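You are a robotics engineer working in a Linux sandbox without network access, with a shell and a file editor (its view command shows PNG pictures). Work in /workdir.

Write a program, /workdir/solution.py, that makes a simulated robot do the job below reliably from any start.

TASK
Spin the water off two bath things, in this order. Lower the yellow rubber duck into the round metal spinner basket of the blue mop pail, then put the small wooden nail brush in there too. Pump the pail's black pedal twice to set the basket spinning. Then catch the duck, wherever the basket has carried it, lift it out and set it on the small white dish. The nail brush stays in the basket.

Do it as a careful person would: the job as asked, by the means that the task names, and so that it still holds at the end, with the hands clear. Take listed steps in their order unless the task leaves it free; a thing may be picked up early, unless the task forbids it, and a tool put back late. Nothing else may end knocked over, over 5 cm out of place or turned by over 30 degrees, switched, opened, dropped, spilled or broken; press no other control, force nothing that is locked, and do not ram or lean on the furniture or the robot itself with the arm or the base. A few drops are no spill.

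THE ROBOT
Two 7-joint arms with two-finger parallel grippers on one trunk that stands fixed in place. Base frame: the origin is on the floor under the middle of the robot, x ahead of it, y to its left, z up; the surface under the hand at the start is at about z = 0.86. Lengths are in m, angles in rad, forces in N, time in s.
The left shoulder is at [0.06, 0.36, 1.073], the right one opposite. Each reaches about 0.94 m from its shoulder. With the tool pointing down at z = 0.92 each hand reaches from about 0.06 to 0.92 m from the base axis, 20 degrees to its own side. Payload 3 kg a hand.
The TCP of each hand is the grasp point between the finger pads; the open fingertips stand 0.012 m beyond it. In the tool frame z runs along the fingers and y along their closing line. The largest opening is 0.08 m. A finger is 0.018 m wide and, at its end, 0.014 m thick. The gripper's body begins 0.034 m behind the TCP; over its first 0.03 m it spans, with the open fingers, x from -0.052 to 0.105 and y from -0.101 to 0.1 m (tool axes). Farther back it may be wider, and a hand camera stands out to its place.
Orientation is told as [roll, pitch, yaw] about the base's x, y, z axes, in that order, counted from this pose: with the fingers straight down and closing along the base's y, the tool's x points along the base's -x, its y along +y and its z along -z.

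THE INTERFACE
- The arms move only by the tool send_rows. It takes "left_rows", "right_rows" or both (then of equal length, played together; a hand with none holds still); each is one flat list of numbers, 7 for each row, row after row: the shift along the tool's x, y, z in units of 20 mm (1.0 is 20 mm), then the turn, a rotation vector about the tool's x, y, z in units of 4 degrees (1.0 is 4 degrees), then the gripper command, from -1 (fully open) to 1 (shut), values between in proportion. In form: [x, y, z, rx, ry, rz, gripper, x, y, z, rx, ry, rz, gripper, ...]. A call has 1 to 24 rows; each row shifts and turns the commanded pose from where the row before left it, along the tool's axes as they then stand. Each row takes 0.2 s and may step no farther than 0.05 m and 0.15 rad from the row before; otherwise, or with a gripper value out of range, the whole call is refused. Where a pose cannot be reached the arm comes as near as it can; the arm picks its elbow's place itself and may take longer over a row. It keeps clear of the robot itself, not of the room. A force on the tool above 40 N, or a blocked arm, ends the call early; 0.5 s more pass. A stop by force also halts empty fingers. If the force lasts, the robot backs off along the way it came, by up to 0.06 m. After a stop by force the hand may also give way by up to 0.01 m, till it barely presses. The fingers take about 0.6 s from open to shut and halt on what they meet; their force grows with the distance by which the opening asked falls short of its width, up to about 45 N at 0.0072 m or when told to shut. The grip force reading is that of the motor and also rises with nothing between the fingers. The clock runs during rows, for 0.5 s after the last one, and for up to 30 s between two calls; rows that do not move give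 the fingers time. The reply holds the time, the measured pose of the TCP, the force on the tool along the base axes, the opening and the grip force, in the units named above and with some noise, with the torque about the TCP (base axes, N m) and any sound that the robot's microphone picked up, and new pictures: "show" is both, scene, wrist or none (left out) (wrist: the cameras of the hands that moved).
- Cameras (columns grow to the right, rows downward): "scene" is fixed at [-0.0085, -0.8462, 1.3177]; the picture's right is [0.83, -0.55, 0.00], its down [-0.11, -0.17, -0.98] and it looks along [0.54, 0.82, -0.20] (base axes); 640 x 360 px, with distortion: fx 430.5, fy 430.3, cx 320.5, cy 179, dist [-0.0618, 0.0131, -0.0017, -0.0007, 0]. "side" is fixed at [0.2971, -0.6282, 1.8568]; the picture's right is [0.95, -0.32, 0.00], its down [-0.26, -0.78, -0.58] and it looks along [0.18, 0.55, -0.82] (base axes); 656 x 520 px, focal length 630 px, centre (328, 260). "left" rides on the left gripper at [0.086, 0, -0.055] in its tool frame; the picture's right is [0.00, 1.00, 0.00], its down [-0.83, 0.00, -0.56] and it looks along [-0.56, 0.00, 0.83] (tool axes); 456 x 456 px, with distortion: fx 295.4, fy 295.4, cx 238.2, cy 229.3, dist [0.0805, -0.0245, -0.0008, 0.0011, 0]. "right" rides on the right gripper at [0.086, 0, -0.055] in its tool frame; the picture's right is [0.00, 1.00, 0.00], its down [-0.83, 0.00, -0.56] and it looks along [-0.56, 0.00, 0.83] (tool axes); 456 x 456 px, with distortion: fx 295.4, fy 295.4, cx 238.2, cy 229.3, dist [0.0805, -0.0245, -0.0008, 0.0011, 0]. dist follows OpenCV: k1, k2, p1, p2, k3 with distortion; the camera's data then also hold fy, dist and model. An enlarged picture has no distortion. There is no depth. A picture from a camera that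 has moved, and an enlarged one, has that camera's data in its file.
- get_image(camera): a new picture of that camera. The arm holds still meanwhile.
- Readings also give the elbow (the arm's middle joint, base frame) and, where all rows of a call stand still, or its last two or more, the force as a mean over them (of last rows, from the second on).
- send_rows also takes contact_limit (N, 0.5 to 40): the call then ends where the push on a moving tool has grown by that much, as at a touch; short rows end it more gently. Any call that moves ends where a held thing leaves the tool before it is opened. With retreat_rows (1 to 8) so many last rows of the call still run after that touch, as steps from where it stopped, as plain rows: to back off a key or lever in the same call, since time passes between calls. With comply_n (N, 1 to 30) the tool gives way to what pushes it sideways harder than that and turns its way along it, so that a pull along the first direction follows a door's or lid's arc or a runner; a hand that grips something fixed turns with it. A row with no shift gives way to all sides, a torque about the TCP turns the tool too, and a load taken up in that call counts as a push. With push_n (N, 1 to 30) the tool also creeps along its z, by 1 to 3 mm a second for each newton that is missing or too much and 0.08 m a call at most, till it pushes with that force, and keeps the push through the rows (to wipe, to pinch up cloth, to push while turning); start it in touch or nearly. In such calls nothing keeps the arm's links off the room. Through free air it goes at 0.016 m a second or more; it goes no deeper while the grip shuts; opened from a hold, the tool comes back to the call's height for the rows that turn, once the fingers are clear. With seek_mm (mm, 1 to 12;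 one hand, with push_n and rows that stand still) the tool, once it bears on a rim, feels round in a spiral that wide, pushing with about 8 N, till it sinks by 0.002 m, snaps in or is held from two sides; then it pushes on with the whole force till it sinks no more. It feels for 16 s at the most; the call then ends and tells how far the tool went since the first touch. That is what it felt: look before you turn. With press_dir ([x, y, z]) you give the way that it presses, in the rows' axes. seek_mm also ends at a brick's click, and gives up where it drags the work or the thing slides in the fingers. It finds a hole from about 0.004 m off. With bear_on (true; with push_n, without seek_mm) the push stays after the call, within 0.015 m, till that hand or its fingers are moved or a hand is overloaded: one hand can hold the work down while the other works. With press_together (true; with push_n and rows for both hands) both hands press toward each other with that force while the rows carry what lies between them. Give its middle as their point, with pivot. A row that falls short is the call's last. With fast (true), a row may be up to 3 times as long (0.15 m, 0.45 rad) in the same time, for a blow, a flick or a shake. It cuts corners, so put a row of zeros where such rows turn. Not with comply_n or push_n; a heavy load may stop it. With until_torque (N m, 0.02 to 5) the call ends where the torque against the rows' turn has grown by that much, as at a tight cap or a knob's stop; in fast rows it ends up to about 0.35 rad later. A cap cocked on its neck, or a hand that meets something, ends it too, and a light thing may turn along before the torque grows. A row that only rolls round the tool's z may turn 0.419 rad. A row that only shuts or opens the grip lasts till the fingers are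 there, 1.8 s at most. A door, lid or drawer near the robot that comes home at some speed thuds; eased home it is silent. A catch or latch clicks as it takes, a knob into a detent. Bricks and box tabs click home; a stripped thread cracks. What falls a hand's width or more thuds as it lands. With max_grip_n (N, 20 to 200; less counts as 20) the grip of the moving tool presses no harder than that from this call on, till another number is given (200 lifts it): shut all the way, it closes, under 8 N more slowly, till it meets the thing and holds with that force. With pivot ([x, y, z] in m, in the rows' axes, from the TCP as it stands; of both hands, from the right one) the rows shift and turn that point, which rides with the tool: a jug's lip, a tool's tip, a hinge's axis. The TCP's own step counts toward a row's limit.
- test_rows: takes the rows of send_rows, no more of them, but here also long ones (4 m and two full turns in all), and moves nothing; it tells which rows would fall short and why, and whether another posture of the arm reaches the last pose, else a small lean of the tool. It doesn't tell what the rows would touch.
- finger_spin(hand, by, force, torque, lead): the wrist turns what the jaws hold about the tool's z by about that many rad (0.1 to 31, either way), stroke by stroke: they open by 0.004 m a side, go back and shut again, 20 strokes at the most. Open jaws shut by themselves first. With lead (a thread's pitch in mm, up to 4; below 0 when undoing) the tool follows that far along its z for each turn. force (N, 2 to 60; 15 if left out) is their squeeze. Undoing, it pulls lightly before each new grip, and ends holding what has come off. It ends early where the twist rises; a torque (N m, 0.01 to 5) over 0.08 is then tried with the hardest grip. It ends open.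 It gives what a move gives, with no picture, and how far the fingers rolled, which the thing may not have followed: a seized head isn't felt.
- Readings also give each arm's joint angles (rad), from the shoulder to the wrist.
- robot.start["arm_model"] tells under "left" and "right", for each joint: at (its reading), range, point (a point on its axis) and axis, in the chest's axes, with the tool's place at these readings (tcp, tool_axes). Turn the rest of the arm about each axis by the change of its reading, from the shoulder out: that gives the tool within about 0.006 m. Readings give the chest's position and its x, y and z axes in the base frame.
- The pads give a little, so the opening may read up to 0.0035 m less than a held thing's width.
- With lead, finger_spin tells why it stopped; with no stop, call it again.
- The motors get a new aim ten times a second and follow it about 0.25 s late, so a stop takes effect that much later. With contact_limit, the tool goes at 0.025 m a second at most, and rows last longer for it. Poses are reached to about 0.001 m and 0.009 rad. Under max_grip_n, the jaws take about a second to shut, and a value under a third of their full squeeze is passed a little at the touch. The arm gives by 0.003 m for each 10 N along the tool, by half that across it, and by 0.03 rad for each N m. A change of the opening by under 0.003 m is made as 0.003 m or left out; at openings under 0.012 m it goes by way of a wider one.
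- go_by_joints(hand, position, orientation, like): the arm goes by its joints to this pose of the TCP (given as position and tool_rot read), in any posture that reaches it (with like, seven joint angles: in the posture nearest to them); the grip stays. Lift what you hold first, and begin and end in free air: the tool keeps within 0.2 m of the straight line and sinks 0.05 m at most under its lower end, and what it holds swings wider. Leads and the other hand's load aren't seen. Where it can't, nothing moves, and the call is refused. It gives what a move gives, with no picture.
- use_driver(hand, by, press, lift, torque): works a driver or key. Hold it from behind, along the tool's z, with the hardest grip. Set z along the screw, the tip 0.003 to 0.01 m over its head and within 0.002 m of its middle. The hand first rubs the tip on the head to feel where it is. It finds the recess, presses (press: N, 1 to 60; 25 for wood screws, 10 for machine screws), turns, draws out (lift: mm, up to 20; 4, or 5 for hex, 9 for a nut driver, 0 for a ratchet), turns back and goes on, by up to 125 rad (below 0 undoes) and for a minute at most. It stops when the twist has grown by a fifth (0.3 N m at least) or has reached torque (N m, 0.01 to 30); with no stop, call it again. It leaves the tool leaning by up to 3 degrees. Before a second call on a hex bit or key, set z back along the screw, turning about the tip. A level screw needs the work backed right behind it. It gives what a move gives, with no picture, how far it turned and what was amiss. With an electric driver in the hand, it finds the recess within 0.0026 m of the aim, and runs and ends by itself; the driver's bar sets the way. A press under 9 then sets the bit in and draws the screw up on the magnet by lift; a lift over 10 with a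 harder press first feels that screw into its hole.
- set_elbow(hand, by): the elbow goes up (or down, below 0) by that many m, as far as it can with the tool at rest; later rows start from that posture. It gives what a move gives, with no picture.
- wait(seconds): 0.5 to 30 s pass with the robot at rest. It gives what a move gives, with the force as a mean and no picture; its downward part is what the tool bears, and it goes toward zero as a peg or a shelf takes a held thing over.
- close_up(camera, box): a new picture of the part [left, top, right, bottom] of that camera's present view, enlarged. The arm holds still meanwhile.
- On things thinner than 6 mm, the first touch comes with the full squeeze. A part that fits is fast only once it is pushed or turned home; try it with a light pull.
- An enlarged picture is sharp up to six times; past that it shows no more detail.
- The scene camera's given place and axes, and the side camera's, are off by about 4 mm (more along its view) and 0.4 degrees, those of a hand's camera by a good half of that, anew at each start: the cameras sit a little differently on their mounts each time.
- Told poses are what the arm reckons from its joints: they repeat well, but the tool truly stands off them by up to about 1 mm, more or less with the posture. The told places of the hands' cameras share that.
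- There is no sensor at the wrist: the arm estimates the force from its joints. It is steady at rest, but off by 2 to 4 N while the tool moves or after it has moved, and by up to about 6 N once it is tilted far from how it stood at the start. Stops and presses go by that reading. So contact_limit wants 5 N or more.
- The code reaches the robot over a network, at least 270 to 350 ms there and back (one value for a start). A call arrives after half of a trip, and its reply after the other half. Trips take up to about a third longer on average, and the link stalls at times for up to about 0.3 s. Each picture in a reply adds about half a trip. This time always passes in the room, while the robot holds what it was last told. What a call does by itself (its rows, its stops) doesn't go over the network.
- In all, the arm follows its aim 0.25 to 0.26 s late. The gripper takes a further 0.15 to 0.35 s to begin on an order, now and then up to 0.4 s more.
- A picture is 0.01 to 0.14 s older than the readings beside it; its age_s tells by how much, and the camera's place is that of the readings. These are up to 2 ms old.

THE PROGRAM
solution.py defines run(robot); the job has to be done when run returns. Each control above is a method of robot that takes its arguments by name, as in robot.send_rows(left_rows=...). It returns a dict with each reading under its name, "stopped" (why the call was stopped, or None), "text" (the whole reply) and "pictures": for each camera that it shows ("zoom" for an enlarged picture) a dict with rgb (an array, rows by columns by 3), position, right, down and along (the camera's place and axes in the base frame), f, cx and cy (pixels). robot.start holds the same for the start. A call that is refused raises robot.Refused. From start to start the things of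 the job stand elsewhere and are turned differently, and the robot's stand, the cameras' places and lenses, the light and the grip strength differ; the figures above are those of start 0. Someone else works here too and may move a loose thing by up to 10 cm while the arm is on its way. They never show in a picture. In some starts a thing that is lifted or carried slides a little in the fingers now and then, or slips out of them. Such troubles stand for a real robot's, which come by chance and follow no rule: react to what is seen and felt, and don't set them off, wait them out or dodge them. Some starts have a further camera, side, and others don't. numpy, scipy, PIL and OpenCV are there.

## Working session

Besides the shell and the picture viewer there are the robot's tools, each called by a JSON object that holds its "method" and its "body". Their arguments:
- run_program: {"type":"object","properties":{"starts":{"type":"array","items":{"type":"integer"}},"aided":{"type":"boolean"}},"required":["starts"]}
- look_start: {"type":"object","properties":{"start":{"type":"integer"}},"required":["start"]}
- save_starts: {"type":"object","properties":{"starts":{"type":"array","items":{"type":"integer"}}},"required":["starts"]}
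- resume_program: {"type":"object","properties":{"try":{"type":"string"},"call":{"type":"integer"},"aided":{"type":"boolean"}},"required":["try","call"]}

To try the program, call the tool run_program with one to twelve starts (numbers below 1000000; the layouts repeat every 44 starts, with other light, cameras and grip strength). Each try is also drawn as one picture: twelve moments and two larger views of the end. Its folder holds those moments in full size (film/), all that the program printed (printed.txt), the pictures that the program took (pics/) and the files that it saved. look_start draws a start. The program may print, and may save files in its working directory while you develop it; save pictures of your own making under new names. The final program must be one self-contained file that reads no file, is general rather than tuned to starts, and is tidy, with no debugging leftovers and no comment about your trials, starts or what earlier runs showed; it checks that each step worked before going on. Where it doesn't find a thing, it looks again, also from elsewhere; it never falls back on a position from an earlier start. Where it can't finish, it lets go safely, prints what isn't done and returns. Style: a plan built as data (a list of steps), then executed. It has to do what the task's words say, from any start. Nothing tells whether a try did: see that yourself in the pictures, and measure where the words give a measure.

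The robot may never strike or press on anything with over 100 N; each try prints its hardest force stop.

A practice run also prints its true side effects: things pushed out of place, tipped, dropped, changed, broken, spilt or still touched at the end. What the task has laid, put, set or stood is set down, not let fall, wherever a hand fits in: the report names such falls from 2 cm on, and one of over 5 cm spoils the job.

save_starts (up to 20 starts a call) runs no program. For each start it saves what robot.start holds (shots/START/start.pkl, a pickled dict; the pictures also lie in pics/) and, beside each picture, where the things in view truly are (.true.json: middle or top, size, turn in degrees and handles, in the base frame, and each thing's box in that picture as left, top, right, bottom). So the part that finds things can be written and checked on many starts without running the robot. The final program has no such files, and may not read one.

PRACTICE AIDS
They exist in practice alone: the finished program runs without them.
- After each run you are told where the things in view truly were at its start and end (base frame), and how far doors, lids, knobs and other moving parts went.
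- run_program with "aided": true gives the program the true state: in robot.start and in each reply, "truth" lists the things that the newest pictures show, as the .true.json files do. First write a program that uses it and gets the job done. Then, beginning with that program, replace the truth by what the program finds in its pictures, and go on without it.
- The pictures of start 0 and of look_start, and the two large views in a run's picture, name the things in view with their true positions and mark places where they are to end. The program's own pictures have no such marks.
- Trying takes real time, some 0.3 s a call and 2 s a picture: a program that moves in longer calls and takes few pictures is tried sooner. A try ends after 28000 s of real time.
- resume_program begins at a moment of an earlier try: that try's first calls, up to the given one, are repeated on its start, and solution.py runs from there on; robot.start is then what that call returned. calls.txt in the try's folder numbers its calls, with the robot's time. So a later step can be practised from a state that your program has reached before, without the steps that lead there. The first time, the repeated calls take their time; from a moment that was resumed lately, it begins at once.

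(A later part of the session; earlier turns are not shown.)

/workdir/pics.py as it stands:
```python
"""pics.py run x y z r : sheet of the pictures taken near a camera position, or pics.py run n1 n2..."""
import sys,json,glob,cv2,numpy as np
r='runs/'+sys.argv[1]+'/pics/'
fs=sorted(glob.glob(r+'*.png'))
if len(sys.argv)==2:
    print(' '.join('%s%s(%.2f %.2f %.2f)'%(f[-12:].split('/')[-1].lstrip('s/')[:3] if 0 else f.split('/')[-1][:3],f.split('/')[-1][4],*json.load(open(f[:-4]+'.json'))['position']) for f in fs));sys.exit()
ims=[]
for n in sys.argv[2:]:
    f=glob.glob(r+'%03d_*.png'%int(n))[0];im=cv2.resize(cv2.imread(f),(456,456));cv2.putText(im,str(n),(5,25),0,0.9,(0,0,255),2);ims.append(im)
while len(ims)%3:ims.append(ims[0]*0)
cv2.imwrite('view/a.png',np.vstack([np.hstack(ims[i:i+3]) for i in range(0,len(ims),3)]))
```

```bash
cd /workdir; python3 pics.py 056_start443 | tr ')' '\n' | tail -32 | tr '\n' ' '; echo; tail -42 runs/056_start443/calls.txt | tr '\n' ';'; echo; python3 pics.py 056_start462 | tr ')' '\n' | tr '\n' ' '
```

```text
 067r(0.55 0.17 0.99  075l(0.60 0.35 1.25  076l(0.75 0.21 1.25  084r(0.57 0.09 0.99  086r(0.58 0.09 0.92  088r(0.58 0.09 0.94  090r(0.67 -0.12 1.24  094r(0.68 -0.12 1.11  100r(0.69 -0.08 1.25  101r(0.63 -0.21 1.24  102r(0.65 -0.39 1.25  104r(0.75 -0.44 1.26  107r(0.73 -0.51 1.08  115r(0.78 -0.20 1.25  116r(0.78 -0.20 1.25  118r(0.78 -0.20 1.25  119r(0.79 -0.11 1.25  121r(0.64 -0.24 1.24  126r(0.78 -0.12 1.15  129r(0.78 -0.12 1.10  135r(0.57 -0.03 1.23  136r(0.50 0.14 1.23  137r(0.69 -0.08 1.25  139r(0.63 -0.21 1.24  140r(0.55 -0.07 1.23  141r(0.55 0.06 1.21  142r(0.78 -0.20 1.25  143r(0.79 -0.11 1.25  149l(0.62 0.52 1.25  150l(0.48 -0.16 1.21  155r(0.62 -0.57 1.26  
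80 308.3 s send_rows;81 310.0 s send_rows;82 311.9 s send_rows;83 313.5 s send_rows;84 315.5 s send_rows;85 318.1 s send_rows;86 320.2 s send_rows;87 322.2 s send_rows;88 326.1 s send_rows;89 332.0 s send_rows;90 333.2 s send_rows;91 348.9 s send_rows;92 350.2 s send_rows;93 351.3 s set_elbow;94 355.7 s send_rows;95 359.8 s send_rows;96 363.2 s send_rows;97 365.2 s send_rows;98 371.4 s send_rows;99 377.4 s send_rows;100 379.8 s send_rows;101 381.8 s send_rows;102 383.8 s send_rows;103 387.2 s send_rows;104 391.9 s send_rows;105 396.2 s send_rows;106 399.5 s send_rows;107 402.5 s send_rows;108 407.5 s send_rows;109 411.2 s send_rows;110 417.1 s send_rows;111 422.7 s send_rows;112 424.4 s send_rows;113 425.8 s set_elbow;114 429.1 s send_rows;115 435.0 s send_rows;116 442.3 s send_rows;117 443.3 s send_rows;118 444.4 s set_elbow;119 447.6 s send_rows;120 451.7 s send_rows;121 452.8 s set_elbow;
000l(0.49 0.30 1.34  000r(0.40 -0.23 1.38  000s(0.71 -0.16 2.34  000s(0.40 0.77 1.65  004l(0.43 -0.10 1.25  005l(0.54 -0.10 1.25  007l(0.26 -0.24 1.20  013r(0.44 -0.44 1.25  015r(0.46 0.20 1.26  017r(0.27 0.18 1.24  018r(0.33 0.16 1.23  020r(0.56 0.10 1.23  021r(0.61 -0.04 1.25  023r(0.46 -0.00 1.25  029r(0.61 0.16 1.01  031r(0.61 0.15 0.94  034r(0.61 0.16 0.97  036r(0.55 -0.14 1.23  040r(0.54 -0.16 1.10  047r(0.56 -0.15 1.25  048r(0.48 -0.23 1.25  050r(0.42 0.13 1.24  051r(0.42 0.31 1.27  056r(0.41 0.17 0.99  058r(0.41 0.17 0.92  060r(0.41 0.17 0.94  064r(0.54 -0.23 1.25  068r(0.42 -0.17 1.17  070r(0.43 -0.11 1.24  074r(0.44 -0.11 1.12  080r(0.43 -0.10 1.25  081r(0.43 -0.20 1.25  082r(0.40 -0.39 1.26  084r(0.50 -0.45 1.25  087r(0.48 -0.51 1.06  095r(0.55 -0.19 1.25  097r(0.55 -0.19 1.25  098r(0.55 -0.19 1.25  099r(0.44 -0.22 1.26  100r(0.41 -0.11 1.25  104r(0.44 -0.14 1.13  107r(0.45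 -0.14 1.09  111r(0.44 0.25 0.99  114r(0.44 0.25 0.99  120r(0.33 0.16 1.23  122r(0.52 0.35 1.27  128l(0.39 0.15 1.25  129l(0.54 0.19 1.25  133l(0.44 0.36 1.04  134l(0.44 0.37 0.97  136l(0.40 0.36 1.25  137l(0.54 0.41 1.25  141l(0.42 0.33 1.04  142l(0.42 0.33 0.97  145l(0.42 0.33 1.00  146l(0.43 0.35 1.02  149l(0.44 0.24 1.25  151l(0.61 0.30 1.25  156l(0.45 0.34 1.04  157l(0.45 0.35 0.97  160l(0.45 0.34 1.00  161l(0.43 0.35 1.02  164l(0.43 0.35 0.99  169l(0.41 0.38 1.25  170l(0.53 0.43 1.25  171l(0.55 -0.11 1.25  173l(0.52 -0.22 1.25  
```

View /workdir/runs/056_start443/film.png

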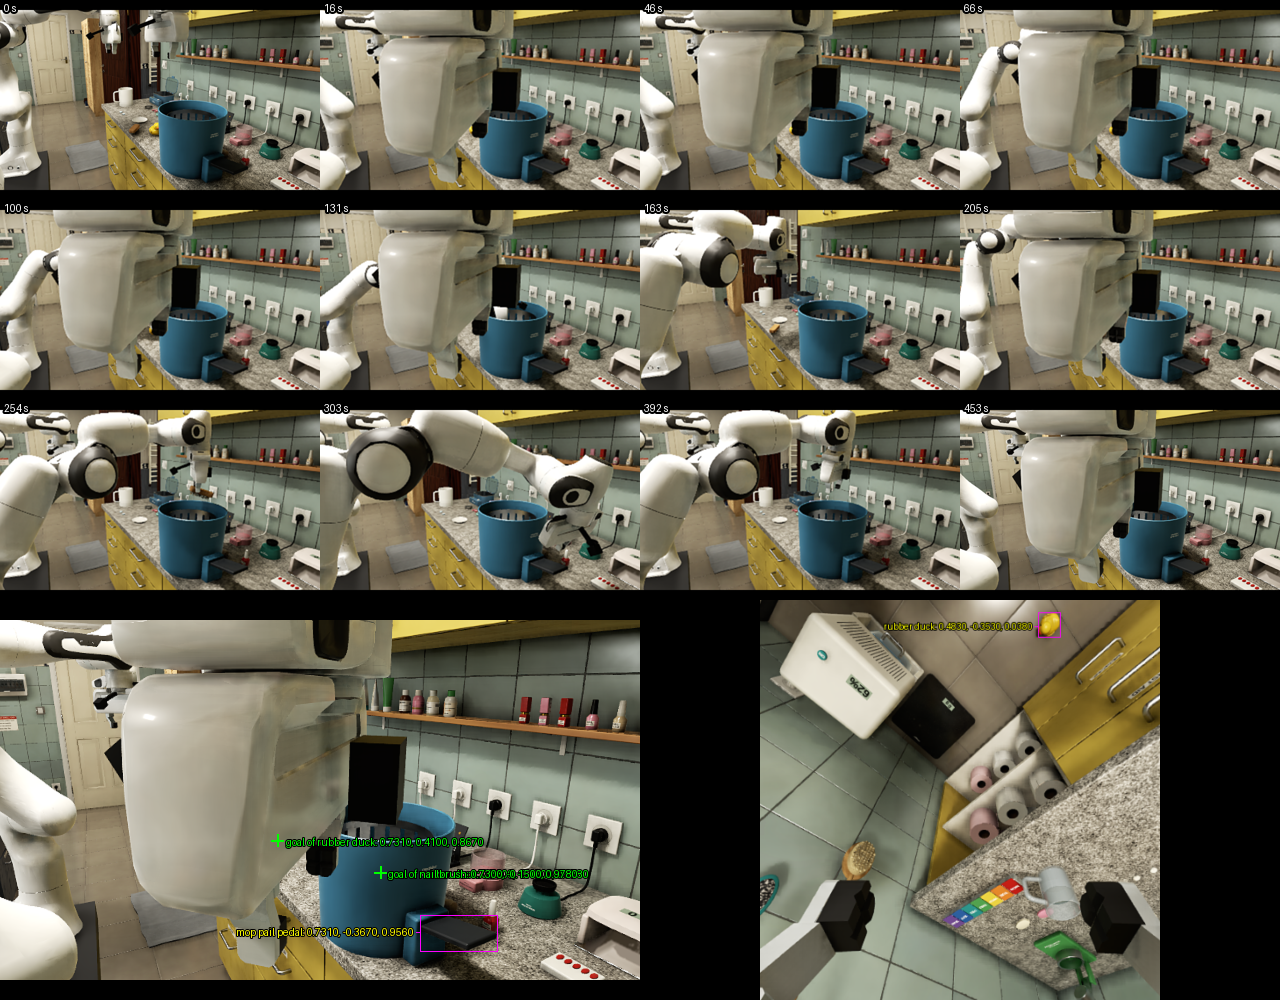

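```bash
cd /workdir && python3 pics.py 056_start443 121 126 129 135 136 137 && cp view/a.png view/b.png && python3 pics.py 056_start462 60 64 68 70 74 80; sed -n '/def haul/,/def [a-z_]*(self/p' src/f_planner.py
```

```text
    def haul(self, arm, goal, name, held):
        """The legs of a way that brings a load above the goal, high only over the pail's rim."""
        def in_pail(pose):
            return self.scene.in_pail(origin(pose))

        def on_counter(pose):
            return origin(pose)[2] < BASKET_FLOOR + 0.02 and not in_pail(pose)

        def tightest(poses):
            return self.crowding(arm, np.array(poses), arm.width, name, held).max()

        low_goal, outset, finish = self.above(goal, LOW_CARRY), [], []
        if on_counter(arm.pose):
            underside = placed(arm.pose @ held, SHAPES[name].hull)[:, 2].min()
            start = self.above(arm.pose, COUNTER + LOW_CARRY - underside)
            limit = 0.4 + min(tightest([start]), 1.1)
            direct = [start, *arm.route(start, low_goal)]
            if on_counter(goal) and tightest(direct) < limit:
                return [direct]
            outset = self.low_way(arm, start, name, held, limit)
        if on_counter(goal):
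            limit = 0.4 + min(tightest([low_goal]), 1.1)
            finish = self.low_way(arm, low_goal, name, held, limit)[::-1]
        up = self.ascent(arm, outset[-1] if outset else arm.pose)
        down = [*self.ascent(arm, finish[0])[::-1], finish[0]] if finish else [self.overhead(goal)]
        # The hand does its turning over the basket, which would catch the load.
        outer, inner = sorted((up[-1], down[0]), key=in_pail)
        via = arm.swung(outer, origin(inner)) if in_pail(inner) != in_pail(outer) else up[-1]
        across = [*arm.route(up[-1], via), *arm.route(via, down[0])]
        aloft = [*up, up[-1], *across, *arm.eased(np.array(down))]
        return [leg for leg in (outset, aloft, finish[1:]) if leg]

    def outlook(self, target, arms, earlier):
```

View /workdir/view/b.png

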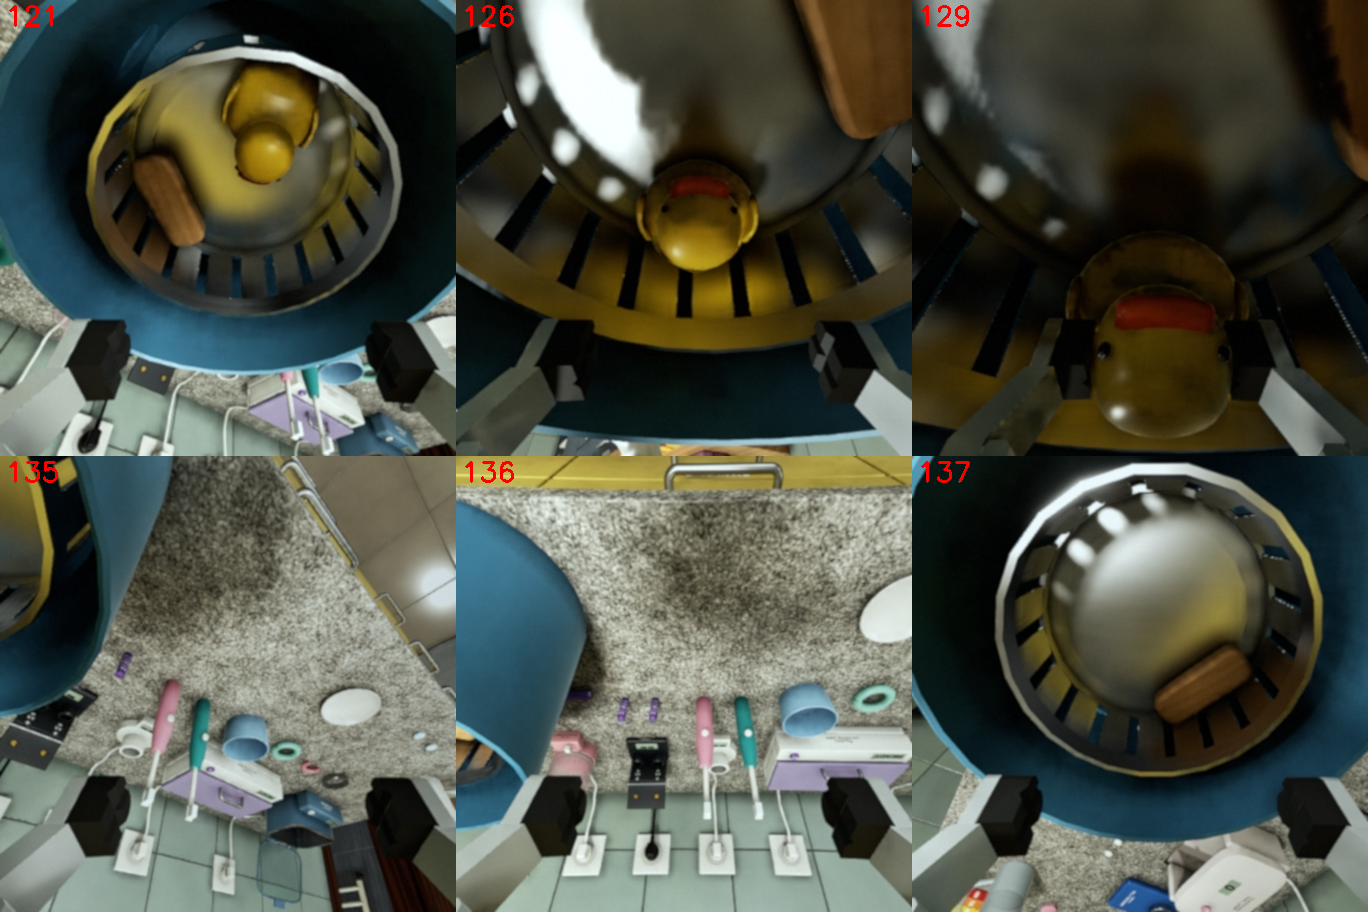

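View /workdir/view/a.png

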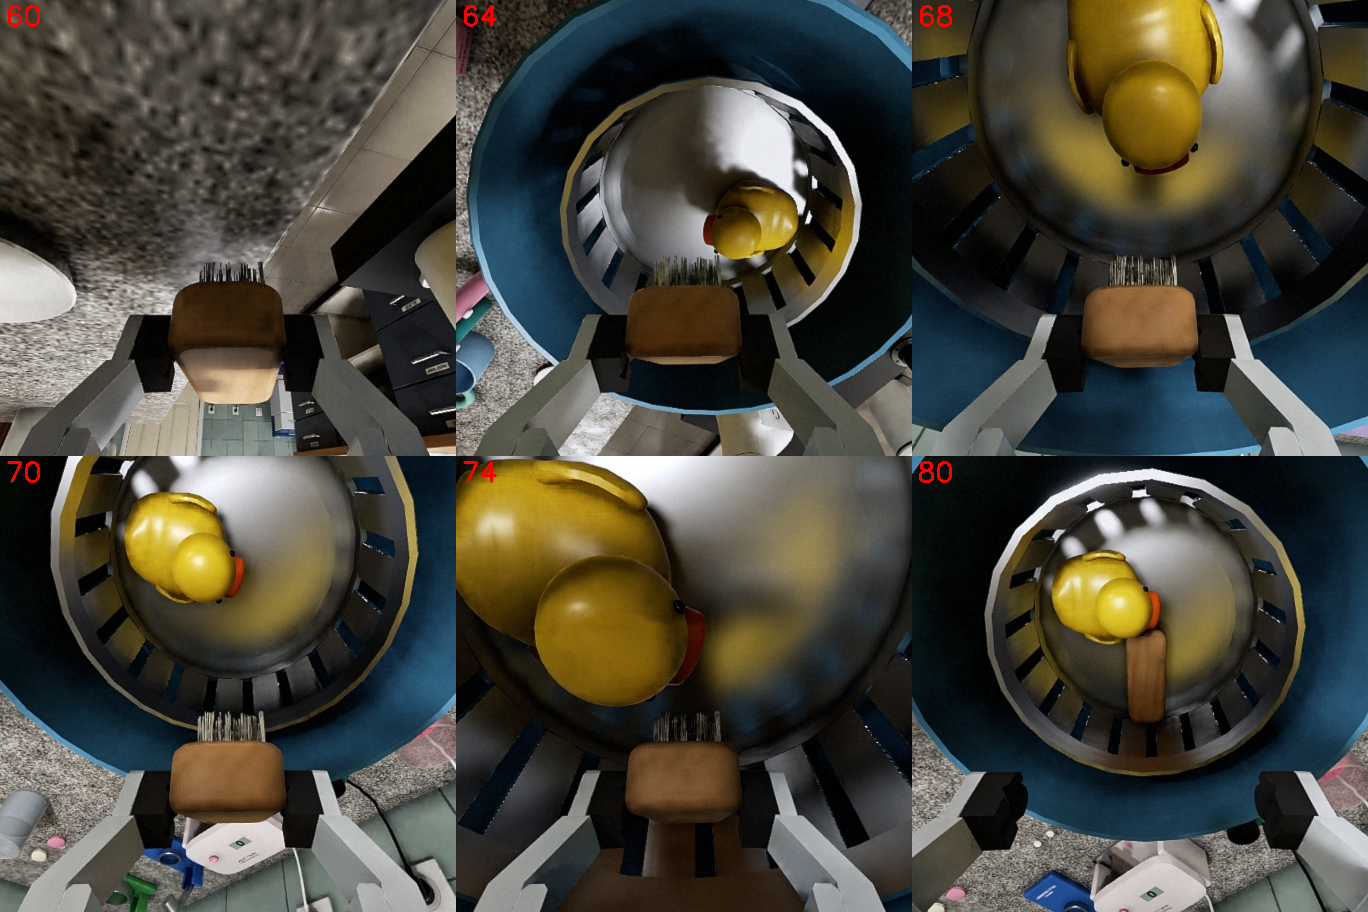

